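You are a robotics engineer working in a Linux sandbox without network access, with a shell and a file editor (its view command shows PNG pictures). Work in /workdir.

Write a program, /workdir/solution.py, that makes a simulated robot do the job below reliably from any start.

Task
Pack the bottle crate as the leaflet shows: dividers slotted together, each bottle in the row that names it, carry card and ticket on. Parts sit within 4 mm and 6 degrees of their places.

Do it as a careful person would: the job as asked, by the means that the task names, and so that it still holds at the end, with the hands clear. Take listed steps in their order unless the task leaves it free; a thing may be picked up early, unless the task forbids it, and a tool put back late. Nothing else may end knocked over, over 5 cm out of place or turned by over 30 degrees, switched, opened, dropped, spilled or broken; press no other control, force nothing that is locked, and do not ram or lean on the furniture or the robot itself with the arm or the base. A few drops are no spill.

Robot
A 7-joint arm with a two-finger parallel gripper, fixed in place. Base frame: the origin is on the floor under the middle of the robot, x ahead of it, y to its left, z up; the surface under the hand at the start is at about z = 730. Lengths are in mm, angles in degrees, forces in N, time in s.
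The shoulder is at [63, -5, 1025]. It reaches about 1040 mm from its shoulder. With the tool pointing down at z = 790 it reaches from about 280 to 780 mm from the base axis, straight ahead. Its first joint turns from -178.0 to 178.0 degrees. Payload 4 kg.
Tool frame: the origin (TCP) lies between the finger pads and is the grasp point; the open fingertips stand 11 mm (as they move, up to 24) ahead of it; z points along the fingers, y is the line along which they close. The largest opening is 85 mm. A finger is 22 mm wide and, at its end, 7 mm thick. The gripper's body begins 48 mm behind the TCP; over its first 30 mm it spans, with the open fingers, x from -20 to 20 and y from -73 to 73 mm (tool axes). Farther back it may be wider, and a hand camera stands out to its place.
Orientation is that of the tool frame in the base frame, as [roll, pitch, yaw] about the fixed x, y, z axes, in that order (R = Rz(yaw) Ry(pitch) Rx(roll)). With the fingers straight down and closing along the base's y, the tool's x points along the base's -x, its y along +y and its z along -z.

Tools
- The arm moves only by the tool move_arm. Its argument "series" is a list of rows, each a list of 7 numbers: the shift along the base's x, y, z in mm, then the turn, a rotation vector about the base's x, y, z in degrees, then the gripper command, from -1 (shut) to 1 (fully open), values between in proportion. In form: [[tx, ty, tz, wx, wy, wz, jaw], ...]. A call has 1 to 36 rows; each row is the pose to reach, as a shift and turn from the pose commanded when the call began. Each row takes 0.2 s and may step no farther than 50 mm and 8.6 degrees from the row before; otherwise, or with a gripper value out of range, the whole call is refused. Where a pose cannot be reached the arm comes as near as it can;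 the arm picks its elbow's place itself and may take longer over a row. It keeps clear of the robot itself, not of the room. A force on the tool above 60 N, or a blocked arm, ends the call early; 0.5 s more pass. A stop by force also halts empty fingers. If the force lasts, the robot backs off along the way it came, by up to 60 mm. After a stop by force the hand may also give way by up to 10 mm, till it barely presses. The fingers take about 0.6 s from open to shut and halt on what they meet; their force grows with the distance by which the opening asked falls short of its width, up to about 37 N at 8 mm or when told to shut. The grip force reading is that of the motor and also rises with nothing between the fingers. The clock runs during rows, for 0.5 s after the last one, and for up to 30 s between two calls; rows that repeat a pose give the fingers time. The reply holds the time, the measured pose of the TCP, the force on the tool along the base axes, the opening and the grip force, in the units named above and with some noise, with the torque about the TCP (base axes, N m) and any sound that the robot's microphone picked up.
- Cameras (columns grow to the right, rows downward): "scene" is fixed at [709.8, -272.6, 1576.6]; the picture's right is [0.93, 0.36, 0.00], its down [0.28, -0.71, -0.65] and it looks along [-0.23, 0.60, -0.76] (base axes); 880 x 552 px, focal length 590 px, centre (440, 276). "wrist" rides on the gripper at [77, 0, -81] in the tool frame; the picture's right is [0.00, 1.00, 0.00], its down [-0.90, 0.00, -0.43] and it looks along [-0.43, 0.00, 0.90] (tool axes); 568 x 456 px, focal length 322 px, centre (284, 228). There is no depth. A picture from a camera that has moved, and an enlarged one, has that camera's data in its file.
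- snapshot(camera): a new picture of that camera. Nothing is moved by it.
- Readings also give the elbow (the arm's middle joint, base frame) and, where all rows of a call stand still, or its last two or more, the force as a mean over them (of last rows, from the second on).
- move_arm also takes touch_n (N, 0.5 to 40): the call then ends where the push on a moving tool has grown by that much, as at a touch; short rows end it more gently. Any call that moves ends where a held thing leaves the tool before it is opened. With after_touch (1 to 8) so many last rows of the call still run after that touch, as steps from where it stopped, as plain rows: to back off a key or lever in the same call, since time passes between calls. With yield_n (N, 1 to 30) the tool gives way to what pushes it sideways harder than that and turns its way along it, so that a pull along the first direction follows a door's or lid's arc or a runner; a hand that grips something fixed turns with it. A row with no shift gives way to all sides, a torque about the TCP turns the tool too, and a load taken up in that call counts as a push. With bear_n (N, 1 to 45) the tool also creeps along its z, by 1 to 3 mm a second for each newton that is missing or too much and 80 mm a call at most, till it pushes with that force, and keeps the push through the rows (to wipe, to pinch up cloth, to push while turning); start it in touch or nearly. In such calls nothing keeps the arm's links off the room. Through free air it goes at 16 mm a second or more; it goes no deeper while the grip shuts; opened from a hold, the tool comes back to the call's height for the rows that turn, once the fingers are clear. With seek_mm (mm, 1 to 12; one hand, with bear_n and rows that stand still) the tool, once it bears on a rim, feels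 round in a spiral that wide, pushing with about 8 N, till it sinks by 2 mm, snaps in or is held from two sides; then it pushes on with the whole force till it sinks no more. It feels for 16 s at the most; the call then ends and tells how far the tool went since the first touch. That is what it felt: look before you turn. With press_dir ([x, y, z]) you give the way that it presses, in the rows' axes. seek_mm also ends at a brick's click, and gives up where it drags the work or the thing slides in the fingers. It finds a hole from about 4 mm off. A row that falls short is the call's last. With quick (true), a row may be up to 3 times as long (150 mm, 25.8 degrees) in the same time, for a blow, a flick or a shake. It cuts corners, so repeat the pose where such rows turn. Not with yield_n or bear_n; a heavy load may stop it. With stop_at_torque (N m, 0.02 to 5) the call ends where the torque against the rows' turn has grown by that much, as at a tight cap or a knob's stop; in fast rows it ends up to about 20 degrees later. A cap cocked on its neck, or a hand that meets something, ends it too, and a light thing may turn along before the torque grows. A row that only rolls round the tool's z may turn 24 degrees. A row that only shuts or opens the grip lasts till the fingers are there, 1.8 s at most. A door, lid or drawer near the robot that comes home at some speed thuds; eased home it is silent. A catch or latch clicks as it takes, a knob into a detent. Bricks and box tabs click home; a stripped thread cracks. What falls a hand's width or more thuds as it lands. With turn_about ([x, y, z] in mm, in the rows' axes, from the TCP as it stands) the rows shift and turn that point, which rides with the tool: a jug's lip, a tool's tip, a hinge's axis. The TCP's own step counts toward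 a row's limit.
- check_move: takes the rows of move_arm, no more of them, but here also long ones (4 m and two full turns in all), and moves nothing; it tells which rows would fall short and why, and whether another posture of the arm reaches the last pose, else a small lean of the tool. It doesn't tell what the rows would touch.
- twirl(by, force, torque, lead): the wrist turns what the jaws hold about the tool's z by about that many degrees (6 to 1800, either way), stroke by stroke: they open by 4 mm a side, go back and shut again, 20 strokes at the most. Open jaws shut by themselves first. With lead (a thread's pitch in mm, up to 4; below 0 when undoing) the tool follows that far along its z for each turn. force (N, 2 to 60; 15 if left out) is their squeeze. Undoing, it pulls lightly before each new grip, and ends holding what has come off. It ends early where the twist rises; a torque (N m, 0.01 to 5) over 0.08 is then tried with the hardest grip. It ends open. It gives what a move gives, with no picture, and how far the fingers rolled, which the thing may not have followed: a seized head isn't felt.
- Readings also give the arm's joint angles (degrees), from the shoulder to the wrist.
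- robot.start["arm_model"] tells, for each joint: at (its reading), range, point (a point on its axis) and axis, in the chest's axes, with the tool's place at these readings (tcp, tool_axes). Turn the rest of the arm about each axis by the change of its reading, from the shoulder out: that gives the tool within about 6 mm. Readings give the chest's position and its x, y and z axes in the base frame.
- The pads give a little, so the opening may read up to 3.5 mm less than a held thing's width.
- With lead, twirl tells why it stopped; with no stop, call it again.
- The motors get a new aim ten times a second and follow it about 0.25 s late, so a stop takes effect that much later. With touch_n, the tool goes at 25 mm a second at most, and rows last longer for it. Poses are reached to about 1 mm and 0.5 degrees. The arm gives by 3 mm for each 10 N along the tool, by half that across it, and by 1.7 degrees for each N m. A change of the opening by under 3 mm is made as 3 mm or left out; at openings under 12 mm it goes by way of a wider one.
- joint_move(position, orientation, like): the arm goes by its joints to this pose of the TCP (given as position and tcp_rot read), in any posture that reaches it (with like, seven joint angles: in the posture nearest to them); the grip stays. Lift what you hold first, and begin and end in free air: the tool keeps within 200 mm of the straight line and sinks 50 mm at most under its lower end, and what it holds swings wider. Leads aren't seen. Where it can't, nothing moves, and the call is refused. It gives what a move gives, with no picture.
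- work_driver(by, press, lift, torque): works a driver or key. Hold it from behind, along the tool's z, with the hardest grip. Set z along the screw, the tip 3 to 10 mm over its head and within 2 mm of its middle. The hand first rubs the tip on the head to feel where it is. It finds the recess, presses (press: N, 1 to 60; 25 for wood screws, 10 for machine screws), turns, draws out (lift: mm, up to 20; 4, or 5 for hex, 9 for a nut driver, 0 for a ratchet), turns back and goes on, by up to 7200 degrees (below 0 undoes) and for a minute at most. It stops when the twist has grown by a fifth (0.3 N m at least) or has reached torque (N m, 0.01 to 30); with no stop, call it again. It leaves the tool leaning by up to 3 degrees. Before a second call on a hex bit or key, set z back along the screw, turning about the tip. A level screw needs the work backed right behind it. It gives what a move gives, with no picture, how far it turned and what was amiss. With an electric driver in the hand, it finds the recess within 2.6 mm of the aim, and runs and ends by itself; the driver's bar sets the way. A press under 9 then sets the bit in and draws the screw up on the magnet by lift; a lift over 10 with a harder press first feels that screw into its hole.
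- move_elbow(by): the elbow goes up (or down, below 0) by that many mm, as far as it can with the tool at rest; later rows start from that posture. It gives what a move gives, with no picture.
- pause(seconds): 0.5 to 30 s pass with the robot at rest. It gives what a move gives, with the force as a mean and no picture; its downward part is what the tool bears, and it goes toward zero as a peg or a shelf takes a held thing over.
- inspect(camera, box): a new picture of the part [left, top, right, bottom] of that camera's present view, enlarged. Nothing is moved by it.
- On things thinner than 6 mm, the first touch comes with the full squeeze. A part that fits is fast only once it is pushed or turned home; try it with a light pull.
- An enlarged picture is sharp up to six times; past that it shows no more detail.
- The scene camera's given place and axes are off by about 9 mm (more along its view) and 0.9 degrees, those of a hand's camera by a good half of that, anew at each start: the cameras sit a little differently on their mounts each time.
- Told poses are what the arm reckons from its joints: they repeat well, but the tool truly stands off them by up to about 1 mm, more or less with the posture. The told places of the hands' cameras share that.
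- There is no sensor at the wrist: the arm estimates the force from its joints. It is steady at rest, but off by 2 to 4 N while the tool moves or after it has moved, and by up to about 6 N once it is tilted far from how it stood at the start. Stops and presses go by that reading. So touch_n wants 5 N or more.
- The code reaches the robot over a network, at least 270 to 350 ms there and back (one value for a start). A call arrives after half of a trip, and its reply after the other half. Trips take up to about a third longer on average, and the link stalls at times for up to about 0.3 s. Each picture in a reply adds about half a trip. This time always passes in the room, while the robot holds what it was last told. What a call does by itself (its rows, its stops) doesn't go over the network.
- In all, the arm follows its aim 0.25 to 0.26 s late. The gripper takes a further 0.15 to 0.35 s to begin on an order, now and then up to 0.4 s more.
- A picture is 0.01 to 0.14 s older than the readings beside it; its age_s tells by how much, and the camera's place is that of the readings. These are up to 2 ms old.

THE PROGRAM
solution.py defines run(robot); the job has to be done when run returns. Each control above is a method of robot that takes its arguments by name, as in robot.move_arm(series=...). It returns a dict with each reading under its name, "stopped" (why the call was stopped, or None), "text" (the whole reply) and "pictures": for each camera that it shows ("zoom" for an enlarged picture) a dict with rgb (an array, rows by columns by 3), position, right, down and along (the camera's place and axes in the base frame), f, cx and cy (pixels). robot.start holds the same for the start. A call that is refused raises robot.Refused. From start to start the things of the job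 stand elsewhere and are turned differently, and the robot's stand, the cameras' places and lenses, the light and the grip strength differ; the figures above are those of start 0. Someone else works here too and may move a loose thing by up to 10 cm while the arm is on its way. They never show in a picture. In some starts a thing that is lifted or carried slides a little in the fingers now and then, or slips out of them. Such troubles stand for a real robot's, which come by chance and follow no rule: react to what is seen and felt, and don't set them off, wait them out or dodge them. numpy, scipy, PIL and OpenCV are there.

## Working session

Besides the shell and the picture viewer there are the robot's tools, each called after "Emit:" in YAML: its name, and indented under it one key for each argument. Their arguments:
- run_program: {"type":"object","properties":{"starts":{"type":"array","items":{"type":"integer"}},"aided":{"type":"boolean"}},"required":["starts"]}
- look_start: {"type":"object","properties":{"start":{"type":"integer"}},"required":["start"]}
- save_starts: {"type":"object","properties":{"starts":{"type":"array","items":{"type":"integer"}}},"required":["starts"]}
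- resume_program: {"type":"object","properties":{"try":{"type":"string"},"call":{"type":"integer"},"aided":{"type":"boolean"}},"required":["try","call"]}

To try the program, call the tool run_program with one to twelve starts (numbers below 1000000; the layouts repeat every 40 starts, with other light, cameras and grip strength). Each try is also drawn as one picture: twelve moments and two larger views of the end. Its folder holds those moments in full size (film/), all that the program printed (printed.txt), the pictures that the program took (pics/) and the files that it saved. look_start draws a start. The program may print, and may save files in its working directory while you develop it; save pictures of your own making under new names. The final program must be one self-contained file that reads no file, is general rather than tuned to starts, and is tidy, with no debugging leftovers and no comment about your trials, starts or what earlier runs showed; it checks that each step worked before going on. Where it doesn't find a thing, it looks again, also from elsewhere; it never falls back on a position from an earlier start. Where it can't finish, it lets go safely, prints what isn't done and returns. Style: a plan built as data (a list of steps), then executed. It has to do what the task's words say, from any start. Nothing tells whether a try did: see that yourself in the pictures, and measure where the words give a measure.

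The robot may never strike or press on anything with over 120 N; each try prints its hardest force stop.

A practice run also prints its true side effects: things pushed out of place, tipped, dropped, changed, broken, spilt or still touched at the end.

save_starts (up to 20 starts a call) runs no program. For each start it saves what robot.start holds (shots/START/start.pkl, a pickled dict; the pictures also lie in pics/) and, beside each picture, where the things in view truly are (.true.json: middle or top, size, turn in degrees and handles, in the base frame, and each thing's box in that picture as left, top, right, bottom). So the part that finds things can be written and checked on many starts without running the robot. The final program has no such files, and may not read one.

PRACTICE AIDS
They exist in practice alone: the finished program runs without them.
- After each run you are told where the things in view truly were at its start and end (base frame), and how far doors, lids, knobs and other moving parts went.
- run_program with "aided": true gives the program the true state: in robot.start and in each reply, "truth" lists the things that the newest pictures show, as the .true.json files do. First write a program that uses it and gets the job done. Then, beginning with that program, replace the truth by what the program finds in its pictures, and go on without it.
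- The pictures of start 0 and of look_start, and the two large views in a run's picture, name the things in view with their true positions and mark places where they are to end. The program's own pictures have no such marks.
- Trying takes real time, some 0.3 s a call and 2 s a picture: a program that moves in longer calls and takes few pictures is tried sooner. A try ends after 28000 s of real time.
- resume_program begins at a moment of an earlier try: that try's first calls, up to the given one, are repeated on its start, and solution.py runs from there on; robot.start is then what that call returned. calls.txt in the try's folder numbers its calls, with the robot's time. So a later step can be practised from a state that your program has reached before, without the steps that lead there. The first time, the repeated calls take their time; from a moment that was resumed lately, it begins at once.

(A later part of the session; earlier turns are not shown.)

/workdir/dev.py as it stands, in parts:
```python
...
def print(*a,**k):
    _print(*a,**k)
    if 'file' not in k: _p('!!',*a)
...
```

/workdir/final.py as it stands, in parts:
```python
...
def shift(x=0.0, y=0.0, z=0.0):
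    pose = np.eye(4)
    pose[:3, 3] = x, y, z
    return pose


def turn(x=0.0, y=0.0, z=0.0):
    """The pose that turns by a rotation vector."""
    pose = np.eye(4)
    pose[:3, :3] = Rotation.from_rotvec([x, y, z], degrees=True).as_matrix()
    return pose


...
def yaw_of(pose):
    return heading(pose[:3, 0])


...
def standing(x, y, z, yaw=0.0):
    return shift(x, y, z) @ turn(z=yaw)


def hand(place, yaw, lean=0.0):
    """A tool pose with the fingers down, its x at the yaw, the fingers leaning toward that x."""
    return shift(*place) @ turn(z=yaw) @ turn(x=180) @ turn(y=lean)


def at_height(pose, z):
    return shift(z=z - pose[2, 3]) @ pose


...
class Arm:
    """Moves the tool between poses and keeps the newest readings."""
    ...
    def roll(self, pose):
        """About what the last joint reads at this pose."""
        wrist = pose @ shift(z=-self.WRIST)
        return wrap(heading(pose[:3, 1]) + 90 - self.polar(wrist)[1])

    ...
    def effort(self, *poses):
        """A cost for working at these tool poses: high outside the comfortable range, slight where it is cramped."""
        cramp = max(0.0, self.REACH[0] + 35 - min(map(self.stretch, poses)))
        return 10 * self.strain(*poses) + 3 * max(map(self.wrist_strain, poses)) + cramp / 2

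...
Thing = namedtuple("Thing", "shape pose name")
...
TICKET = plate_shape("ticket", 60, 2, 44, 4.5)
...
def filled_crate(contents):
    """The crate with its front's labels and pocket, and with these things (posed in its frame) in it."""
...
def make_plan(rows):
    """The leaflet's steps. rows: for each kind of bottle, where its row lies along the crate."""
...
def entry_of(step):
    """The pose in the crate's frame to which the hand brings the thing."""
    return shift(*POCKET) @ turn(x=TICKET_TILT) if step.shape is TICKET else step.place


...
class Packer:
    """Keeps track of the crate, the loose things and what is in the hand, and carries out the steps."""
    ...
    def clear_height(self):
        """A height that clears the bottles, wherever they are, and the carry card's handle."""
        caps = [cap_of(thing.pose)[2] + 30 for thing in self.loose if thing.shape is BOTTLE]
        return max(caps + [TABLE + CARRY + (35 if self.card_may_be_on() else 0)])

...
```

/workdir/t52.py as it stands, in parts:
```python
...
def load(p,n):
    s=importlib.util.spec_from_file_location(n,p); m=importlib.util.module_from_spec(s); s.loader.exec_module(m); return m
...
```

View /workdir/tmp/tick.png

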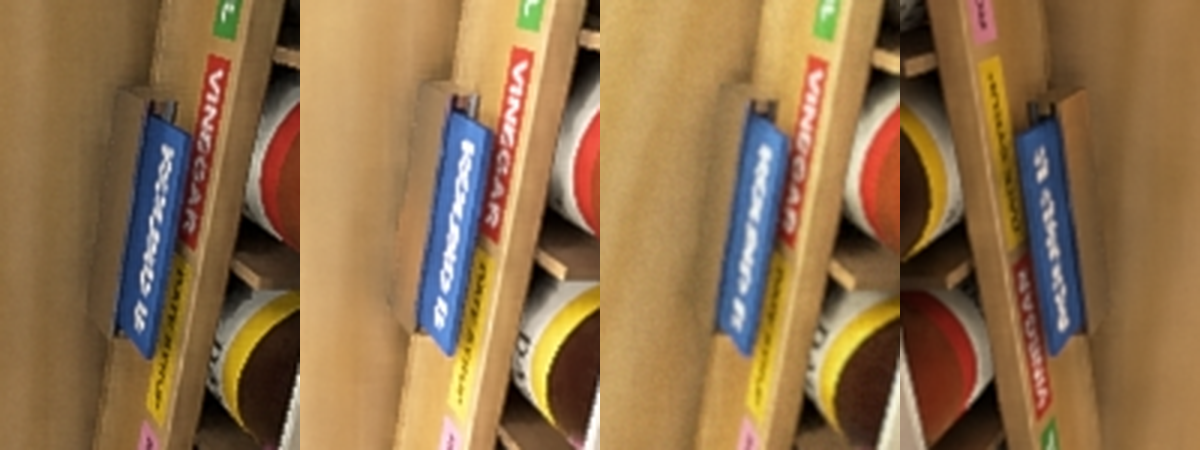

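```bash
cd /workdir && cat t52.py; cat mk.sh; cat src/a_geometry.py src/b_arm.py
```

```text
import pickle,sys,glob,importlib.util,numpy as np
def load(p,n):
    s=importlib.util.spec_from_file_location(n,p); m=importlib.util.module_from_spec(s); s.loader.exec_module(m); return m
O,N=load('/tmp/old_final.py','o'),load('final.py','n')
seen=set()
for f in sorted(glob.glob('runs/0[234]*/data.pkl'),reverse=True):
    st=int(f.split('start')[1].split('/')[0])%40
    if st in seen: continue
    d=pickle.load(open(f,'rb'))
    if d.get('crate') is None or not d['truth'] or d['start']['t']>0: continue
    seen.add(st); res=[]
    for M in (O,N):
        class R: start=d['start']
        P=M.Packer.__new__(M.Packer); P.arm=M.Arm(R); P.held=None; P.tried=[]; P.loose=[]
        P.crate=M.Thing(M.filled_crate([]),d['crate'],'crate')
        plan=M.make_plan(dict(zip(M.TINTS,M.ROWS))); out=[]
        for i,step in enumerate(plan):
            P.todo=plan[i:]
            c=[t for t in d['truth'] if step.name.split()[-1 if step.shape is M.TICKET else 0] in t['name']]
            if not c: out.append(None); continue
            t=c[i%len(c)]; p=M.standing(t['centre'][0],t['centre'][1],734,t['yaw']+(90 if 'card' in t['name'] else 0))
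            th,g,e=P.choose(M.Thing(step.shape,p,step.name),step)
            tools=[q@g for end in (th.pose,d['crate']@e) for q in (end,M.at_height(end,P.clear_height()))]
            out.append((step.name[:5],round(M.heading([-g[2,2],g[0,2]])),round(P.arm.roll(tools[2])),round(P.arm.strain(*tools)),round(max(map(P.arm.wrist_strain,tools)))))
        res.append(out)
    print(st,'ticket',res[1][-1],'| changed',[(a,b) for a,b in zip(*res) if a and a[:3]!=b[:3]],flush=True)
cd /workdir; cat src/[a-y]_*.py > final.py; if [ "$1" = final ]; then cp final.py solution.py; else cat final.py dev.py > solution.py; fi; python -m py_compile solution.py && wc -l solution.py
"""Pack a bottle crate: dividers, bottles, carry card and ticket, in the leaflet's order.

Lengths are in mm, angles in degrees, forces in N. Poses are 4 x 4 matrices in the base frame.
"""
import contextlib
import itertools
from collections import Counter, namedtuple

import cv2
import numpy as np
from scipy.ndimage import map_coordinates, maximum_filter
from scipy.optimize import least_squares, linear_sum_assignment
from scipy.spatial.transform import Rotation


class Trouble(Exception):
    """A step did not go as planned."""


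# ---------------------------------------------------------------- poses

def shift(x=0.0, y=0.0, z=0.0):
    pose = np.eye(4)
    pose[:3, 3] = x, y, z
    return pose


def turn(x=0.0, y=0.0, z=0.0):
    """The pose that turns by a rotation vector."""
    pose = np.eye(4)
    pose[:3, :3] = Rotation.from_rotvec([x, y, z], degrees=True).as_matrix()
    return pose


def twist(six):
    return shift(*six[:3]) @ turn(*six[3:6])


def rotvec(pose):
    return Rotation.from_matrix(pose[:3, :3]).as_rotvec(degrees=True)


def apply(pose, points):
    return np.asarray(points, float) @ pose[:3, :3].T + pose[:3, 3]


def inv(pose):
    return np.linalg.inv(pose)


def norm(vector, **how):
    return np.linalg.norm(vector, **how)


def wrap(angle, period=360.0):
    return (angle + period / 2) % period - period / 2


def heading(vector):
    return np.degrees(np.arctan2(vector[1], vector[0]))


def corner(a, b, opposite):
    """The angle of a triangle between its sides a and b."""
    return np.degrees(np.arccos(np.clip((a ** 2 + b ** 2 - opposite ** 2) / (2 * a * b), -1, 1)))


def yaw_of(pose):
    return heading(pose[:3, 0])


def tilt_of(pose):
    return np.degrees(np.arccos(np.clip(pose[2, 2], -1, 1)))


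def leans(pose):
    return tilt_of(pose) > 6


def standing(x, y, z, yaw=0.0):
    return shift(x, y, z) @ turn(z=yaw)


def hand(place, yaw, lean=0.0):
    """A tool pose with the fingers down, its x at the yaw, the fingers leaning toward that x."""
    return shift(*place) @ turn(z=yaw) @ turn(x=180) @ turn(y=lean)


def at_height(pose, z):
    return shift(z=z - pose[2, 3]) @ pose


def straight(start, goal, step):
    """Poses along the straight way from the start to the goal, at most so many mm and 6 degrees apart."""
    place, move, spin = start[:3, 3], goal[:3, 3] - start[:3, 3], rotvec(goal @ inv(start))
    count = max(1, int(np.ceil(max(norm(move) / step, norm(spin) / 6))))
    return [shift(*(place + move * k)) @ turn(*(spin * k)) @ shift(*-place) @ start for k in np.arange(1, count + 1) / count]


def gap(a, b):
    """The level distance between two poses."""
    return norm(a[:2, 3] - b[:2, 3])


# ---------------------------------------------------------------- the arm

class Arm:
    """Moves the tool between poses and keeps the newest readings."""

    UPPER, FORE = 420.8, 314.4   # from the shoulder to the elbow, and from there to the wrist's centre
    WRIST = 309.5                # from the TCP back to the wrist's centre
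    REACH = (257.0, 708.0)       # comfortable distances of the wrist from the shoulder
    ROLL_LIMIT = 150.0           # of the last joint, as reckoned for an upright elbow
    MAST = (68.0, 385.0)         # the robot's mast: past this azimuth the elbow may rise only so far over the shoulder

    def __init__(self, robot):
        self.robot = robot
        start = robot.start
        self.shoulder = np.add(start["chest position"], start["arm_model"]["point"][1])
        self.shoulder[:2] = np.add(start["chest position"], start["arm_model"]["point"][0])[:2]
        self.read(start)
        self.aim = self.pose.copy()
        self.jaw = 1.0 if self.width > 80 else self.jaw_for(self.width)

    def read(self, reply):
        self.pose = shift(*reply["position"])
        self.pose[:3, :3] = Rotation.from_euler("xyz", reply["tcp_rot"], degrees=True).as_matrix()
        self.width = reply["width"]
        self.force = np.array(reply["wrist_force"])
        self.joints = np.array(reply["joint angles"])
        self.stopped = reply["stopped"]

    @staticmethod
    def jaw_for(width):
        return float(np.clip(width / 42.5 - 1, -1, 1))

    def polar(self, pose):
        offset = pose[:2, 3] - self.shoulder[:2]
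        return norm(offset), heading(offset)

    def around(self, radius, azimuth, z):
        angle = np.radians(azimuth)
        return np.array([self.shoulder[0] + radius * np.cos(angle), self.shoulder[1] + radius * np.sin(angle), z])

    def roll(self, pose):
        """About what the last joint reads at this pose."""
        wrist = pose @ shift(z=-self.WRIST)
        return wrap(heading(pose[:3, 1]) + 90 - self.polar(wrist)[1])

    def stretch(self, pose):
        return norm(apply(pose, [0, 0, -self.WRIST]) - self.shoulder)

    def near_mast(self, pose):
        """How far the elbow comes into the room that is kept free round the robot's mast; below 0 outside it."""
        wrist = apply(pose, [0, 0, -self.WRIST]) - self.shoulder
        spread = corner(norm(wrist), self.UPPER, self.FORE)
        elbow = self.UPPER * np.sin(np.radians(heading([norm(wrist[:2]), wrist[2]]) + spread))
        return min(heading(wrist) - self.MAST[0], elbow - self.MAST[1])

    def strain(self, *poses):
        """How far the worst of these tool poses lies outside the arm's comfortable range; 0 inside it."""
        worst = 0.0
        for pose in poses:
            stretch = self.stretch(pose)
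            worst = max(worst, self.REACH[0] - stretch, stretch - self.REACH[1],
                        abs(self.roll(pose)) - self.ROLL_LIMIT, self.near_mast(pose))
        return worst

    def effort(self, *poses):
        """A cost for working at these tool poses: high outside the comfortable range, slight where it is cramped."""
        cramp = max(0.0, self.REACH[0] + 35 - min(map(self.stretch, poses)))
        return 10 * self.strain(*poses) + 3 * max(map(self.wrist_strain, poses)) + cramp / 2

    def wrist_strain(self, pose):
        """How many degrees the wrist's joints lie outside their easy range, as reckoned for an upright elbow."""
        wrist = apply(pose, [0, 0, -self.WRIST]) - self.shoulder
        droop = heading([wrist[2], norm(wrist[:2])]) + corner(norm(wrist), self.FORE, self.UPPER)
        x, y, z = (inv(turn(z=heading(wrist)) @ turn(y=droop)) @ pose)[:3, :3]
        fifth, sixth = heading([x[2], y[2]]), np.degrees(np.arccos(z[2]))
        seventh = self.roll(pose) + wrap(heading(z) - self.roll(pose))
        return max(0.0, abs(fifth) - 110, sixth - 105, 15 - sixth, abs(seventh) - self.ROLL_LIMIT)

    def too_low(self, pose):
        """How much higher the tool has to be for its wrist to keep clear of the shoulder."""
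        x, y, z = apply(pose, [0, 0, -self.WRIST]) - self.shoulder
        room = self.REACH[0] ** 2 - x ** 2 - y ** 2
        return max(0.0, np.sqrt(room) - z) if room > 0 else 0.0

    def rows(self, poses):
        back = inv(self.aim)
        return [[*map(float, pose[:3, 3] - self.aim[:3, 3]), *map(float, rotvec(pose @ back)), self.jaw] for pose in poses]

    def can_follow(self, poses):
        """Whether the arm would reach all of these poses in turn."""
        some = poses[::-1][::len(poses) // 30 + 1][::-1]
        try:
            return "would fall short" not in self.robot.check_move(series=self.rows(some))["text"]
        except self.robot.Refused:
            return False

    def follow(self, poses, touch=None):
        """Run through the poses, one row each. Returns whether it got to the end without a stop."""
        options = {} if touch is None else {"touch_n": float(touch)}
        poses = poses + [poses[-1]]
        for first in range(0, len(poses), 24):
            chunk = poses[first:first + 24]
            self.read(self.robot.move_arm(series=self.rows(chunk), **options))
            self.aim = chunk[-1]
            miss = inv(self.aim) @ self.pose
            if self.stopped or norm(miss[:3, 3]) > 6 or norm(rotvec(miss)) > 3:
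                self.aim = self.pose.copy()
                return False
        return True

    def settle(self):
        """In free air: trust the readings a little on where the arm is aiming, so that no drift builds up."""
        miss = inv(self.aim) @ self.pose
        self.aim = self.aim @ twist(0.4 * np.r_[miss[:3, 3], rotvec(miss)])

    def line(self, goal, step=25.0):
        """Go straight to a pose."""
        if not self.follow(straight(self.aim, goal, step)):
            raise Trouble(self.stopped or "the arm fell short of a pose")

    def feel(self, goal, touch, step=10.0):
        """Go straight toward a pose until the push has grown by so much. Returns how far short it ends."""
        start, way = self.aim, goal[:3, 3] - self.aim[:3, 3]
        whole = self.follow(straight(self.aim, goal, step), touch)
        short = (goal[:3, 3] - self.pose[:3, 3]) @ way / norm(way)
        if not whole and norm(rotvec(inv(start) @ self.pose)) < 3:
            self.aim = shift(*(-short * way / norm(way))) @ goal
        return short

    def arc(self, goal, step=40.0):
        """Poses along a way to the goal that goes round the shoulder and rolls as the last joint allows."""
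        start = self.aim
        (r0, a0), (r1, a1) = self.polar(start), self.polar(goal)
        wrists = [self.polar(pose @ shift(z=-self.WRIST))[1] for pose in (start, goal)]
        roll = self.joints[6] + wrap(self.roll(start) - self.joints[6])
        spin = self.roll(goal) - roll + wrap(wrists[1] - wrists[0])
        rest = rotvec(turn(z=-spin) @ goal @ inv(start))
        length = norm([r1 - r0, np.radians(a1 - a0) * max(r0, r1), goal[2, 3] - start[2, 3]])
        count = max(1, int(np.ceil(max(length / step, (abs(spin) + norm(rest)) / 7))))
        poses = []
        for k in np.arange(1, count + 1) / count:
            chord = self.polar(start + (goal - start) * k)[0]
            pose = turn(z=spin * k) @ turn(*(rest * k)) @ start
            pose[:3, 3] = self.around(max(chord, min(r0 + (r1 - r0) * k, 450)), a0 + (a1 - a0) * k,
                                      start[2, 3] + (goal[2, 3] - start[2, 3]) * k)
            poses.append(pose)
        lift = shift(z=max(map(self.too_low, poses)))
        if lift[2, 3] < 3:
            return poses
        return straight(start, lift @ start, step) + [lift @ pose for pose in poses] + straight(lift @ goal, goal, step)

    def swing(self, goal):
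        """Go along the arc to a pose. Returns whether it got there."""
        arrived = self.follow(self.arc(goal))
        if self.stopped and "robot's body" not in self.stopped:
            raise Trouble(self.stopped)
        self.settle()
        return arrived

    def leave_mast(self):
        """Where the elbow is high beside the mast, turn away about the shoulder before going any higher."""
        if self.near_mast(self.aim) > -10:
            angle = self.polar(self.aim @ shift(z=-self.WRIST))[1] - self.MAST[0] + 10
            steps = np.linspace(0, angle, int(angle / 3) + 2)[1:]
            self.follow([shift(*self.shoulder) @ turn(z=-step) @ shift(*-self.shoulder) @ self.aim for step in steps])

    def refold(self):
        """High up and near the shoulder, bring the arm back into a posture with its elbow up."""
        self.leave_mast()
        azimuth = np.clip(self.polar(self.aim)[1], -30, 45)
        place = self.around(420, azimuth, 1150)
        self.swing(shift(*(place - self.aim[:3, 3])) @ self.aim)
        angles = Rotation.from_matrix(hand(place, azimuth)[:3, :3]).as_euler("xyz", degrees=True)
        try:
            self.read(self.robot.joint_move(position=place.tolist(), orientation=angles.tolist(),
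                                            like=[float(azimuth), 15, 0, 70, 0, 95, 0]))
        except self.robot.Refused as refusal:
            raise Trouble("the arm is stuck in an awkward posture") from refusal
        self.aim = self.pose.copy()

    def grip(self, width):
        """Set the opening and wait for the fingers."""
        self.jaw = self.jaw_for(width)
        self.follow([self.aim] * 3)
```

```bash
cd /workdir && cat > t60.py <<'E'
import pickle,sys,glob,itertools,numpy as np
import final as M
seen=set()
for f in sorted(glob.glob('runs/0[2345]*/data.pkl'),reverse=True):
    st=int(f.split('start')[1].split('/')[0])%40
    if st in seen: continue
    d=pickle.load(open(f,'rb'))
    if d.get('crate') is None or not d['truth'] or d['start']['t']>0: continue
    c=[t for t in d['truth'] if 'ticket' in t['name']]
    if not c: continue
    seen.add(st)
    class R: start=d['start']
    P=M.Packer.__new__(M.Packer); P.arm=M.Arm(R); P.held=None; P.tried=[]; P.loose=[]
    P.crate=M.Thing(M.filled_crate([]),d['crate'],'crate')
    step=M.make_plan(dict(zip(M.TINTS,M.ROWS)))[-1]; P.todo=[step]
    t=c[0]; p=M.standing(t['centre'][0],t['centre'][1],734,t['yaw'])
    best={}
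    for yaw,lean,flip in itertools.product((0,180),range(-10,36,5),(0,180)):
        higher=max(0,abs(lean)-10)/4
        g=M.hand((0,0,M.TICKET.height-19+higher),0,lean)@M.shift(z=-M.TIP)
        ends=[p@M.turn(z=yaw),d['crate']@M.entry_of(step)@M.turn(z=flip)]
        tools=[q@g for end in ends for q in (end,M.at_height(end,P.clear_height()))]
        cost=P.arm.effort(*tools)+abs(lean-2)+2*higher**2+(abs(P.arm.roll(tools[0])-P.arm.roll(tools[2]))+abs(P.arm.roll(tools[0])))/25
        k=(yaw+flip)%360
        if k not in best or cost<best[k][0]: best[k]=(round(cost,1),yaw,lean,flip,round(P.arm.roll(tools[0])),round(P.arm.roll(tools[2])))
    print(st,round(t['yaw']),round(M.yaw_of(d['crate'])),'same',best[0],'flipped',best[180],'<<' if best[180][0]<best[0][0] else '')
E
python t60.py | sort -n
```

```text
0 -45 -58 same (np.float64(11.0), 180, -5, 180, 63, 66) flipped (np.float64(19.8), 0, -5, 180, -111, 66) 
1 -45 -45 same (np.float64(161.5), 180, 0, 180, 42, 51) flipped (np.float64(172.6), 0, 0, 180, -138, 51) 
2 -47 -50 same (np.float64(97.7), 180, -5, 180, 46, 59) flipped (np.float64(124.1), 0, -10, 180, -125, 54) 
3 -44 -52 same (np.float64(103.6), 180, -10, 180, 50, 68) flipped (np.float64(77.8), 0, -10, 180, -116, 68) <<
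4 -90 -87 same (np.float64(297.1), 180, 30, 180, 69, 133) flipped (np.float64(309.1), 0, 30, 180, -150, 133) 
5 -43 -51 same (np.float64(153.9), 180, 0, 180, 42, 46) flipped (np.float64(165.0), 0, 0, 180, -138, 46) 
6 -46 -40 same (np.float64(18.1), 0, -10, 0, -108, -63) flipped (np.float64(38.7), 180, -10, 0, 57, -63) 
7 -90 -90 same (np.float64(16.1), 180, -10, 180, 31, 34) flipped (np.float64(27.4), 0, -10, 180, -141, 34) 
8 -45 -67 same (np.float64(96.5), 180, 10, 180, 54, 39) flipped (np.float64(106.2), 0, 10, 180, -136, 39) 
9 -44 -24 same (np.float64(45.5), 0, -10, 0, -115, -52) flipped (np.float64(13.7), 180, -5, 0, 55, -56) <<
10 -45 -48 same (np.float64(45.5), 180, 5, 180, 46, 63) flipped (np.float64(56.5), 0, 5, 180, -138, 63) 
11 -40 -47 same (np.float64(36.8), 180, 5, 180, 60, 66) flipped (np.float64(46.8), 0, 5, 180, -125, 66) 
12 -43 -45 same (np.float64(15.0), 180, -10, 180, 55, 75) flipped (np.float64(25.4), 180, -10, 0, 55, -83) 
13 -45 -32 same (np.float64(92.7), 0, -10, 0, -119, -64) flipped (np.float64(33.4), 180, -10, 0, 48, -64) <<
14 -92 -80 same (np.float64(300.7), 180, 30, 180, 67, 134) flipped (np.float64(319.4), 0, 30, 180, -151, 134) 
15 -91 -83 same (np.float64(263.3), 180, 25, 180, 67, 142) flipped (np.float64(274.6), 0, 25, 180, -148, 142) 
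16 -46 -41 same (np.float64(21.8), 180, -10, 180, 39, 71) flipped (np.float64(89.4), 180, -10, 0, 39, -84) 
17 -89 -82 same (np.float64(238.5), 0, 20, 0, -149, -132) flipped (np.float64(235.3), 180, 25, 0, 54, -135) <<
18 -43 -55 same (np.float64(14.6), 180, -10, 180, 58, 65) flipped (np.float64(23.3), 0, -10, 180, -109, 65) 
19 -41 -41 same (np.float64(21.6), 180, -5, 180, 50, 73) flipped (np.float64(31.6), 0, -5, 180, -125, 73) 
```

```bash
cd /workdir && cat src/c_shapes.py src/d_vision.py
```

```text
# ---------------------------------------------------------------- the things
# Each thing's frame stands in the middle of its foot. Its y crosses the part that is gripped.

TABLE, TRAY = 730.0, 734.0       # heights in the base frame
CLIP = 16.0                      # height of the clips in which the plates stand on their tray
FLOOR, RIM = 6.0, 100.0          # of the crate, over its foot: inner floor and top of the end walls
POCKET = (0.0, -85.9, 25.0)      # middle of the ticket pocket's mouth; the crate's front is its -y side
ROWS, CELLS = (-75.0, -25.0, 25.0, 75.0), (50.0, 0.0, -50.0)
TINTS = {"olive oil": (102.0, 0.55), "vinegar": (6.0, 0.76),      # hue and saturation of cap and row label,
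         "date syrup": (48.0, 0.75), "rose water": (-10.0, 0.33)}  # in the leaflet's order

Thing = namedtuple("Thing", "shape pose name")


def strokes(lines, spacing=6.0):
    """Points along straight lines, each with its direction: rows of x, y, z, dx, dy, dz."""
    rows = []
    for a, b in np.array(lines, float):
        count = max(1, int(round(norm(b - a) / spacing)))
        rows += [np.r_[a + (b - a) * (k + 0.5) / count, (b - a) / norm(b - a)] for k in range(count)]
    return np.array(rows)


def ring(radius, z, count, x=0.0, y=0.0):
    angle = np.arange(count) * 2 * np.pi / count
    c, s = np.cos(angle), np.sin(angle)
    return np.column_stack([x + radius * c, y + radius * s, np.full(count, z), -s, c, 0 * c])


def carried(pose, edges):
    return np.hstack([apply(pose, edges[:, :3]), edges[:, 3:] @ pose[:3, :3].T])


def box(xs, ys, zs):
    return np.sort(np.array([xs, ys, zs], float), axis=1).T


def inside(points, boxes, margin=0.0):
    """Which points lie in one of the boxes, grown by the margin."""
    return np.any([((points > low - margin) & (points < high + margin)).all(1) for low, high in boxes], axis=0)


def blocked(points, eye, boxes, margin=0.0):
    """Which points are hidden from the eye by one of the boxes, grown by the margin."""
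    ray = eye - points
    ray[np.abs(ray) < 1e-9] = 1e-9
    hidden = np.zeros(len(points), bool)
    for low, high in boxes:
        a, b = (low - margin - points) / ray, (high + margin - points) / ray
        enter, leave = np.minimum(a, b).max(1), np.maximum(a, b).min(1)
        hidden |= (enter < leave) & (leave > 0) & (enter < 1)
    return hidden


class Shape:
    """Edges to look for, boxes that hide what lies behind them, and the level edges that mark it from afar."""

    def __init__(self, name, height, edges, boxes, outline):
        self.name, self.height, self.edges, self.boxes, self.outline = name, height, edges, boxes, outline
        self.extent = np.abs(outline[:, :2]).max(0)

    def seen_from(self, eye):
        return self.edges[~blocked(self.edges[:, :3], eye, self.boxes, -0.25)]


class Bottle(Shape):
    """A round thing, whose edges depend on where it is seen from."""

    BODY, CAP = 21.9, 12.4       # radii
    CAP_MIDDLE = 106.0           # over its foot

    def __init__(self):
        boxes = [box((-21, 21), (-21, 21), (0, 76)), box((-12, 12), (-12, 12), (76, 116))]
        outline = np.vstack([ring(self.CAP, 114.6, 24), ring(self.CAP, 97.5, 12), ring(self.BODY, 65.6, 12)])
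        super().__init__("bottle", 117.0, None, boxes, outline)
        self.bands = np.vstack([ring(self.BODY, z, 28) for z in (24.4, 56.7, 65.6)])
        self.foot, self.top = ring(self.CAP, 97.5, 36), ring(self.CAP - 0.2, 114.6, 36)

    def seen_from(self, eye):
        def facing(edges):
            return ((eye[:2] - edges[:, :2]) * edges[:, :2]).sum(1) / norm(edges[:, :2], axis=1)

        parts = [self.bands[facing(self.bands) > 6], self.foot[facing(self.foot) > 0],
                 self.top[facing(self.top) * (eye[2] - self.height) < 0]]
        for radius, low, high in ((self.BODY, 22, 64), (self.CAP, 99, 114)):
            if norm(eye[:2]) > 1.5 * radius:
                for side in (-1, 1):
                    angle = np.radians(heading(eye)) + side * np.arccos(radius / norm(eye[:2]))
                    x, y = radius * np.cos(angle), radius * np.sin(angle)
                    parts.append(strokes([[(x, y, low), (x, y, high)]], 5.0))
        return np.vstack(parts)


def crate_shape():
    top, rest, boxes = [], [], [box((-34, 34), (-90.3, -81.5), (0, 25))]
    for s in (-1, 1):
        top += [[(-98, s * y, 57.5), (98, s * y, 57.5)] for y in (73.5, 81.5)]
        top += [[(s * 108.5, -73.5, RIM), (s * 108.5, 73.5, RIM)]]
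        top += [[(s * 98.5, a, RIM), (s * 98.5, b, RIM)] for a, b in ((-73.5, -30), (-20, 20), (30, 73.5))]
        rest += [[(s * 98.5, -73.5, FLOOR), (s * 98.5, 73.5, FLOOR)], [(-98, s * 73.5, FLOOR), (98, s * 73.5, FLOOR)]]
        boxes += [box((s * 98.5, s * 108.5), (-73.5, 73.5), (0, RIM)), box((-108.5, 108.5), (s * 73.5, s * 81.5), (0, 57.5))]
        for t in (-1, 1):
            rest += [[(s * 98.5, t * 73.5, FLOOR), (s * 98.5, t * 73.5, RIM)]]
            rest += [[(s * 98.5, t * 73.5, RIM), (s * 108.5, t * 73.5, RIM)]]
            rest += [[(s * 98.5, t * y, FLOOR), (s * 98.5, t * y, 94)] for y in (23.2, 26.8)]
    return Shape("crate", RIM, strokes(top + rest), boxes, strokes(top + rest[0:2] + rest[10:12], 9.0))


def plate_shape(name, length, thickness, height, bevel=0.0, slots=(), from_top=False):
    """An upright plate, with slots to half its height from its top or from its foot."""
    x, y = length / 2, thickness / 2
    stops = [-x] + [slot + side * 5 for slot in (slots if from_top else ()) for side in (-1, 1)] + [x]
    top, ends, corners, rest = [], [], [], []
    for a, b in zip(stops[::2], stops[1::2]):
        top += [[(a, s * y, height), (b, s * y, height)] for s in (-1, 1)]
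    for s in (-1, 1):
        ends += [[(s * x, -0.6 * y, height), (s * x, 0.6 * y, height)]]
        corners += [[(s * x, -0.6 * y, bevel), (s * x, 0.6 * y, bevel)]]
        for t in (-1, 1):
            rest += [[(s * x, t * y, 6), (s * x, t * y, height)]]
            low, high = (height / 2 + 2, height - 5) if from_top else (5, height / 2 - 2)
            rest += [[(slot + s * 1.8, t * y, low), (slot + s * 1.8, t * y, high)] for slot in slots]
    edges = np.vstack([strokes(top + rest), strokes(ends + corners, 0.25)])
    outline = np.vstack([strokes(top, 8.0), strokes(ends, 0.6)])
    return Shape(name, height, edges, [box((-x, x), (-y, y), (0, height))], outline)


def card_shape():
    holes = [ring(15.7, 3.0, 14, x, y) for x in CELLS for y in ROWS]
    rim = [[(s * 73.5, -108.5, 3), (s * 73.5, 108.5, 3)] for s in (-1, 1)]
    rim += [[(-73.5, s * 108.5, 3), (73.5, s * 108.5, 3)] for s in (-1, 1)]
    flat = np.vstack(holes + [strokes(rim, 12.0)])
    handle = strokes([[(-45, s * 3, 62), (45, s * 3, 62)] for s in (-1, 1)])
    boxes = [box((-73.5, 73.5), (-108.5, 108.5), (0, 3)), box((-60, 60), (-3, 3), (3, 32)), box((-52, 52), (-3, 3), (32, 62))]
    return Shape("carry card", 62.0, np.vstack([flat, handle]), boxes, flat[::2])


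CRATE, CARD, BOTTLE = crate_shape(), card_shape(), Bottle()
LONG = plate_shape("long divider", 205, 3, 66, 4.5, (-50, 0, 50), from_top=True)
SHORT = plate_shape("short divider", 145, 3, 66, 4.5, (-25, 25))
TICKET = plate_shape("ticket", 60, 2, 44, 4.5)
DIVIDERS, PLATES = (LONG, SHORT), (LONG, SHORT, TICKET)


def filled_crate(contents):
    """The crate with its front's labels and pocket, and with these things (posed in its frame) in it."""
    front = [[(row + s * 23, -81.5, 41), (row + s * 23, -81.5, 52)] for row in ROWS for s in (-1, 1)]
    front += [[(s * 34, -90.3, 25), (s * 34, -81.5, 25)] for s in (-1, 1)]
    rest = [[(s * 108.3, -81.5, 4), (s * 108.3, -81.5, 54)] for s in (-1, 1)] + [[(-34, -90.3, 25), (34, -90.3, 25)]]
    edges, boxes, outline = [CRATE.edges, strokes(front, 2.5), strokes(rest)], list(CRATE.boxes), [CRATE.outline]
    for shape, pose, _ in contents:
        boxes += [np.sort(apply(pose, corners), axis=0) for corners in shape.boxes]
        if shape in DIVIDERS:
            edges.append(carried(pose, shape.outline[shape.outline[:, 3] != 0]))
        elif shape is BOTTLE:
            outline.append(carried(pose, BOTTLE.top[::3]))
    return Shape("crate", RIM, np.vstack(edges), boxes, np.vstack(outline))


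CAMERA_BOX = box((40, 105), (-45, 45), (-125, -62))      # in the tool's frame
WRIST_BOXES = [box((-42, 42), (-50, 50), (-150, -78)), box((-52, 52), (-52, 52), (-360, -150))]


def gripper_boxes(width):
    """Boxes in the tool frame that cover the fingers and their links at this opening."""
    inner, tip = max(width, 0) / 2, 25 - 13 * (width / 85) ** 2
    boxes = [box((-24, 24), (-75, 75), (-110, -44))]
    if width < 12:
        boxes.append(box((-12, 12), (-inner - 1, inner + 1), (-50, tip)))
    for s in (-1, 1):
        boxes += [box((-12, 12), (s * inner, s * (inner + 14)), (tip - 40, tip)),
                  box((-14, 14), (s * (inner + 1), s * (inner + 22)), (tip - 42, tip - 28)),
                  box((-20, 20), (s * (inner + 1), s * (inner + 46)), (-50, tip - 40))]
    return boxes


def points_in(boxes, spacing=1000.0):
    """Points that fill these boxes; with a wide spacing, just their corners."""
    grids = [np.meshgrid(*[np.linspace(a, b, 2 + int((b - a) / spacing)) for a, b in corners.T]) for corners in boxes]
    return np.vstack([np.stack(grid, -1).reshape(-1, 3) for grid in grids])


class Relief:
    """How high things stand over each place of the table.

    Beyond the area that the given points span, where the leaflet and unknown things are, it rises steeply.
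    """

    CELL, SIZE = 4.0, 600

    def __init__(self, things, area):
        outside = cv2.fillConvexPoly(np.ones((self.SIZE, self.SIZE), np.uint8), cv2.convexHull(self.cells(area)), 0)
        self.heights = TRAY + np.clip(2 * (cv2.distanceTransform(outside, cv2.DIST_L2, 3) * self.CELL - 60), 0, 360)
        solids = [apply(pose, points_in([part])) for shape, pose, _ in things for part in shape.boxes]
        for corners in sorted(solids, key=lambda corners: corners[:, 2].max()):
            cv2.fillConvexPoly(self.heights, cv2.convexHull(self.cells(corners)), max(TRAY, corners[:, 2].max()))

    def cells(self, points):
        return np.clip(np.rint(points[:, :2] / self.CELL + self.SIZE / 2), 0, self.SIZE - 1).astype(np.int32)

    def clearance(self, points):
        columns, rows = self.cells(points).T
        return (points[:, 2] - self.heights[rows, columns]).min()


# ---------------------------------------------------------------- seeing

# Of count visible edge points, the share support was found, and the share ends at the thing's weaker end.
Fit = namedtuple("Fit", "pose support ends count")
ON_TABLE = (0, 1, 5)      # the parts of a twist that a standing thing is free in


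class Lens:
    """Where the hand camera is told to sit on the tool, and how far it truly sits off that."""

    def __init__(self, mount):
        self.mount, self.error = mount, np.eye(4)


def camera_pose(picture):
    pose = shift(*picture["position"])
    u, _, v = np.linalg.svd(np.column_stack([picture["right"], picture["down"], picture["along"]]))
    pose[:3, :3] = u @ v
    return pose


class View:
    """A picture from the hand camera."""

    def __init__(self, picture, lens, width):
        self.lens, self.told = lens, camera_pose(picture)
        self.tool = self.told @ inv(lens.mount)
        self.fingers = gripper_boxes(width)
        self.f, self.centre = picture["f"], np.array([picture["cx"], picture["cy"]]) - 0.5
        self.rgb = np.ascontiguousarray(picture["rgb"])
        self.size = np.array(self.rgb.shape[1::-1])
        self.tones = cv2.GaussianBlur(np.log(self.rgb.astype(np.float32) + 40), (0, 0), 0.7)

    @property
    def pose(self):
        return self.told @ self.lens.error

    @property
    def eye(self):
        return self.pose[:3, 3]

    def project(self, points):
        local = apply(inv(self.pose), points)
        return local[..., :2] / np.maximum(local[..., 2:], 1.0) * self.f + self.centre

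    def shows(self, points, others=()):
        """Which points are in the picture and not behind the fingers or other things."""
        pixels = self.project(points)
        seen = ((pixels > 4) & (pixels < self.size - 5)).all(1)
        for boxes, pose in [(self.fingers, self.tool)] + [(shape.boxes, pose) for shape, pose, _ in others]:
            back = inv(pose)
            seen[seen] = ~blocked(apply(back, points[seen]), apply(back, self.eye), boxes, -0.25)
        return seen

    def sample(self, image, pixels):
        pixels = np.asarray(pixels, np.float32)
        return cv2.remap(image, pixels[..., 0], pixels[..., 1], cv2.INTER_LINEAR, borderMode=cv2.BORDER_REPLICATE)

    def colours(self, points, others=()):
        """The colours of those points that the picture shows."""
        points = points[self.shows(points, others)]
        return self.sample(self.rgb, self.project(points)[None])[0] if len(points) else np.zeros((0, 3), np.uint8)


class Edges:
    """The steps in colour that one picture shows across a shape's edges, near where these are expected."""

    STEP = 0.5      # pixels between samples

    def __init__(self, view, shape, pose, others, reach):
        self.view = view
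        edges = shape.seen_from(apply(inv(pose), view.eye))
        points, along = apply(pose, edges[:, :3]), edges[:, 3:] @ pose[:3, :3].T
        pixels = view.project(points)
        tangent = view.project(points + along) - pixels
        depth = np.maximum(apply(inv(view.pose), points)[:, 2], 1.0)
        keep = view.shows(points, others) & (norm(tangent, axis=1) > 0.12 * view.f / depth)
        self.local, self.points, self.pixels = edges[keep, :3], points[keep], pixels[keep]
        self.scale = view.f / depth[keep]
        tangent = tangent[keep] / norm(tangent[keep], axis=1, keepdims=True)
        self.normal = tangent[:, ::-1] * [1, -1]
        self.count = int(keep.sum())
        if not self.count:
            return
        half = int(min(reach * self.scale.max() + 3, 70) / self.STEP)
        self.offsets = np.arange(-half, half + 1) * self.STEP
        across = self.pixels[:, None] + self.normal[:, None] * self.offsets[None, :, None]
        strips = [view.sample(view.tones, across + k * tangent[:, None]) for k in (-1.5, 0, 1.5)]
        slope = norm(np.gradient(sum(strips) / 3, self.STEP, axis=1), axis=2)
        crooked = norm(strips[2] - strips[0], axis=2) / 3
        peak = np.zeros(slope.shape, bool)
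        peak[:, 1:-1] = (slope[:, 1:-1] > slope[:, :-2]) & (slope[:, 1:-1] >= slope[:, 2:])
        clear = np.maximum(slope - 0.7 * crooked - 0.006, 0)
        strength = peak * clear / (clear + 0.025) * np.sqrt(slope / (maximum_filter(slope, (1, 13)) + 1e-6))
        best = np.argsort(-strength, axis=1)[:, :8]
        rows = np.arange(self.count)[:, None]
        a, b, c = (slope[rows, np.clip(best + k, 0, 2 * half)] for k in (-1, 0, 1))
        self.found = self.offsets[best] + self.STEP * np.clip(0.5 * (a - c) / np.minimum(a - 2 * b + c, -1e-9), -1, 1)
        self.strength = strength[rows, best]

    def slopes(self, frame):
        """Pixels that each point moves across its edge, for each part of a twist of the shape in that frame."""
        camera = self.view.pose
        local = apply(inv(camera), self.points)
        push = np.column_stack([self.normal, -(self.normal * local[:, :2]).sum(1) / local[:, 2]]) * self.scale[:, None]
        push = push @ camera[:3, :3].T @ frame[:3, :3]
        return np.hstack([push, np.radians(np.cross(apply(inv(frame), self.points), push))])

    def nearest(self, moved, blur):
        """For points moved by so many pixels: the offset of the likeliest step, and how well it fits."""
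        merit = self.strength * np.exp(-0.5 * ((self.found - moved[:, None]) / blur[:, None]) ** 2)
        rows, best = np.arange(self.count), merit.argmax(1)
        return self.found[rows, best], merit[rows, best]

    def blur(self, mm):
        return np.hypot(0.7, mm * self.scale)

    def merit(self, moves, mm):
        """The summed fit for many sets of moves (one set a row)."""
        spread = (self.found[:, None] - self.offsets[None, :, None]) / self.blur(mm)[:, None, None]
        table = (self.strength[:, None] * np.exp(-0.5 * spread ** 2)).max(2).astype(np.float32)
        index = np.clip(np.rint((moves - self.offsets[0]) / self.STEP).astype(np.int32), 0, len(self.offsets) - 1)
        return table[np.arange(self.count), index].sum(1)


def gather(views, shape, pose, others, reach):
    return [edges for edges in (Edges(view, shape, pose, others, reach) for view in views) if edges.count]


def fit(views, shape, pose, others=(), free=ON_TABLE, span=(5.0, 5.0, 3.0), pivot=0.0):
    """The pose near the given one at which the shape's edges lie best on the pictures.

    The first three free parts of a twist, which turns about the point at the pivot's height,
    are searched over the span; then all are refined.
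    """
    free, about = list(free), shift(z=pivot)
    sizes = np.r_[span, np.ones(len(free) - len(span))]
    arm_length = max(*shape.extent, shape.height)

    def moved(amounts):
        six = np.zeros(6)
        six[free[:len(amounts)]] = amounts
        return pose @ about @ twist(six) @ inv(about)

    reaches = [size * (1 if part < 3 else np.radians(arm_length)) for part, size in zip(free[:3], sizes)]
    sets = gather(views, shape, pose, others, norm(reaches))
    if sum(edges.count for edges in sets) < 12:
        return Fit(pose, 0.0, 0.0, 0)
    pitch = max(0.7, np.prod(reaches) ** (1 / len(reaches)) / 10)
    grid = np.array(list(itertools.product(*[np.linspace(-size, size, 2 * int(np.ceil(reach / pitch)) + 1)
                                             for size, reach in zip(sizes, reaches)])), np.float32)
    merit = sum(edges.merit(grid @ edges.slopes(pose @ about)[:, free[:3]].T.astype(np.float32), 0.6 * pitch)
                for edges in sets)
    pose = moved(grid[np.argmax(merit - 0.3 * ((grid / sizes[:grid.shape[1]]) ** 2).sum(1))])

    for mm in (0.8, 0.4, 0.25):
        sets = gather(views, shape, pose, others, 2.5)
        if sum(edges.count for edges in sets) < 12:
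            return Fit(pose, 0.0, 0.0, 0)
        slopes = [edges.slopes(pose @ about)[:, free] for edges in sets]
        amounts, merit = refine(sets, slopes, sizes, mm)
        pose = moved(amounts)
    along = np.concatenate([edges.local[:, 0] for edges in sets]) / shape.extent[0]
    ends = [np.mean(merit[end] > 0.2) for end in (along < -0.55, along > 0.55) if end.sum() > 15]
    return Fit(pose, float(np.mean(merit > 0.2)), min(ends, default=1.0), len(merit))


def refine(sets, slopes, sizes, mm):
    """Weighted least squares that draws the points onto their likeliest steps."""
    amounts, stacked = np.zeros(len(sizes)), np.vstack(slopes)
    blur = np.concatenate([edges.blur(mm) for edges in sets])
    for _ in range(6):
        pairs = [edges.nearest(slope @ amounts, edges.blur(mm)) for edges, slope in zip(sets, slopes)]
        wanted, merit = (np.concatenate(column) for column in zip(*pairs))
        weighted = stacked.T * merit / blur ** 2
        amounts = np.linalg.solve(weighted @ stacked + np.diag(1 / np.square(sizes)), weighted @ wanted)
    return amounts, merit


def calibrate(lens, views, things):
    """Find the camera's error from things at rest, each seen from several sides. Returns their refined poses."""
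    poses = [thing.pose for thing in things]
    sizes = np.array([6.0] * 3 + [0.7] * 3 + [10.0, 10.0, 5.0] * len(things))

    def slopes(edges, index):
        rows = np.zeros((edges.count, len(sizes)))
        rows[:, :6] = -edges.slopes(edges.view.pose)
        rows[:, 6 + 3 * index:9 + 3 * index] = edges.slopes(poses[index])[:, ON_TABLE]
        return rows

    def update(amounts):
        lens.error = lens.error @ twist(amounts[:6])
        for index, (x, y, yaw) in enumerate(amounts[6:].reshape(-1, 3)):
            poses[index] = poses[index] @ standing(x, y, 0, yaw)

    # Each picture alone tells where a thing seems to be; the error is what makes these agree.
    for _ in range(2):
        rows, wanted, useful = [], [], []
        for (index, thing), view in itertools.product(enumerate(things), views):
            alone = fit([view], thing.shape, poses[index], span=(14.0, 14.0, 2.5))
            alone = fit([view], thing.shape, alone.pose, free=(0, 1, 2, 5), span=(2.0, 2.0, 8.0))
            if alone.support > 0.6 and alone.count > 60:
                useful.append((index, view))
                for edges in gather([view], thing.shape, poses[index], (), 1.0):
                    moved = view.project(apply(alone.pose, edges.local)) - edges.pixels
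                    rows.append(slopes(edges, index))
                    wanted.append((moved * edges.normal).sum(1))
        if len(useful) < 3:
            raise Trouble("too few pictures agree on where the crate is")
        rows, wanted = np.vstack(rows), np.concatenate(wanted)
        update(least_squares(lambda x: np.r_[rows @ x - wanted, x / sizes], 0 * sizes, loss="soft_l1").x)
    for mm in (1.0, 0.5, 0.25, 0.25):
        pairs = [(edges, index) for index, view in useful
                 for edges in gather([view], things[index].shape, poses[index], (), 3.0)]
        update(refine([edges for edges, _ in pairs], [slopes(*pair) for pair in pairs], sizes, mm)[0])
    return poses


class Patch:
    """A square of the table, on which pictures are laid out at a given height."""

    def __init__(self, middle, radius, cell):
        self.cell, self.axis = cell, np.arange(-radius, radius + cell, cell)
        self.middle = np.array(middle[:2], float)
        self.xy = np.stack(np.meshgrid(self.axis, self.axis, indexing="ij"), -1) + self.middle

    def lay(self, view, image, z, others=()):
        points = np.dstack([self.xy, np.full(self.xy.shape[:2], z)])
        coarse = points[::3, ::3]
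        seen = view.shows(coarse.reshape(-1, 3), others).reshape(coarse.shape[:2])
        seen = cv2.erode(seen.astype(np.uint8), np.ones((2, 2))).repeat(3, 0).repeat(3, 1)
        return view.sample(image, view.project(points)), seen[:len(points), :len(points)] > 0

    def peaks(self, score, count, apart):
        """The places of the highest scores, as indices."""
        tops = np.argwhere(score == maximum_filter(score, int(apart / self.cell) | 1))
        return sorted(map(tuple, tops), key=lambda index: -score[index])[:count]


def search(views, shape, z, middle, radius, yaws, count, others=(), cell=2.0, apart=24.0):
    """Likely poses of a shape that stands at height z, by how its outline lies on edges of the right direction."""
    margin = int(norm(shape.outline[:, :2], axis=1).max() / cell) + 2
    patch = Patch(middle, radius + margin * cell, cell)
    size = len(patch.axis) - 2 * margin
    directions = np.radians(np.arange(12) * 15.0)
    maps = {}
    for level in set(shape.outline[:, 2]):
        total, weight = np.zeros((12,) + patch.xy.shape[:2], np.float32), 1.0
        for view in views:
            tones, seen = patch.lay(view, view.tones, z + level, others)
            if not seen.any():
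                continue
            gx, gy = np.gradient(tones, axis=(0, 1))
            xx, yy, xy = (cv2.blur((a * b).sum(2), (2, 2)) for a, b in ((gx, gx), (gy, gy), (gx, gy)))
            steep = np.sqrt(xx + yy) + 1e-6
            for k, angle in enumerate(directions):
                aligned = ((yy - xx) * np.cos(2 * angle) - 2 * xy * np.sin(2 * angle)) / steep ** 2
                total[k] += seen * (np.clip(aligned, 0, 1) ** 2 * steep / (steep + 0.04) - 0.2)
            weight = weight + seen
        maps[level] = (total / weight).astype(np.float32)
    best, best_yaw = np.full((size, size), -np.inf, np.float32), np.zeros((size, size))
    for yaw in yaws:
        turned = turn(z=yaw)
        cells = np.rint(apply(turned, shape.outline[:, :3])[:, :2] / cell).astype(int) + margin
        bins = np.rint((heading(shape.outline[:, 3:5].T) + yaw) / 15).astype(int) % 12
        score = np.zeros((size, size), np.float32)
        for (i, j), k, level in zip(cells, bins, shape.outline[:, 2]):
            score += maps[level][k, i:i + size, j:j + size]
        best_yaw[score > best] = yaw
        best = np.maximum(best, score)
    return [standing(*patch.xy[i + margin, j + margin], z, best_yaw[i, j]) for i, j in patch.peaks(best, count, apart)]
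```

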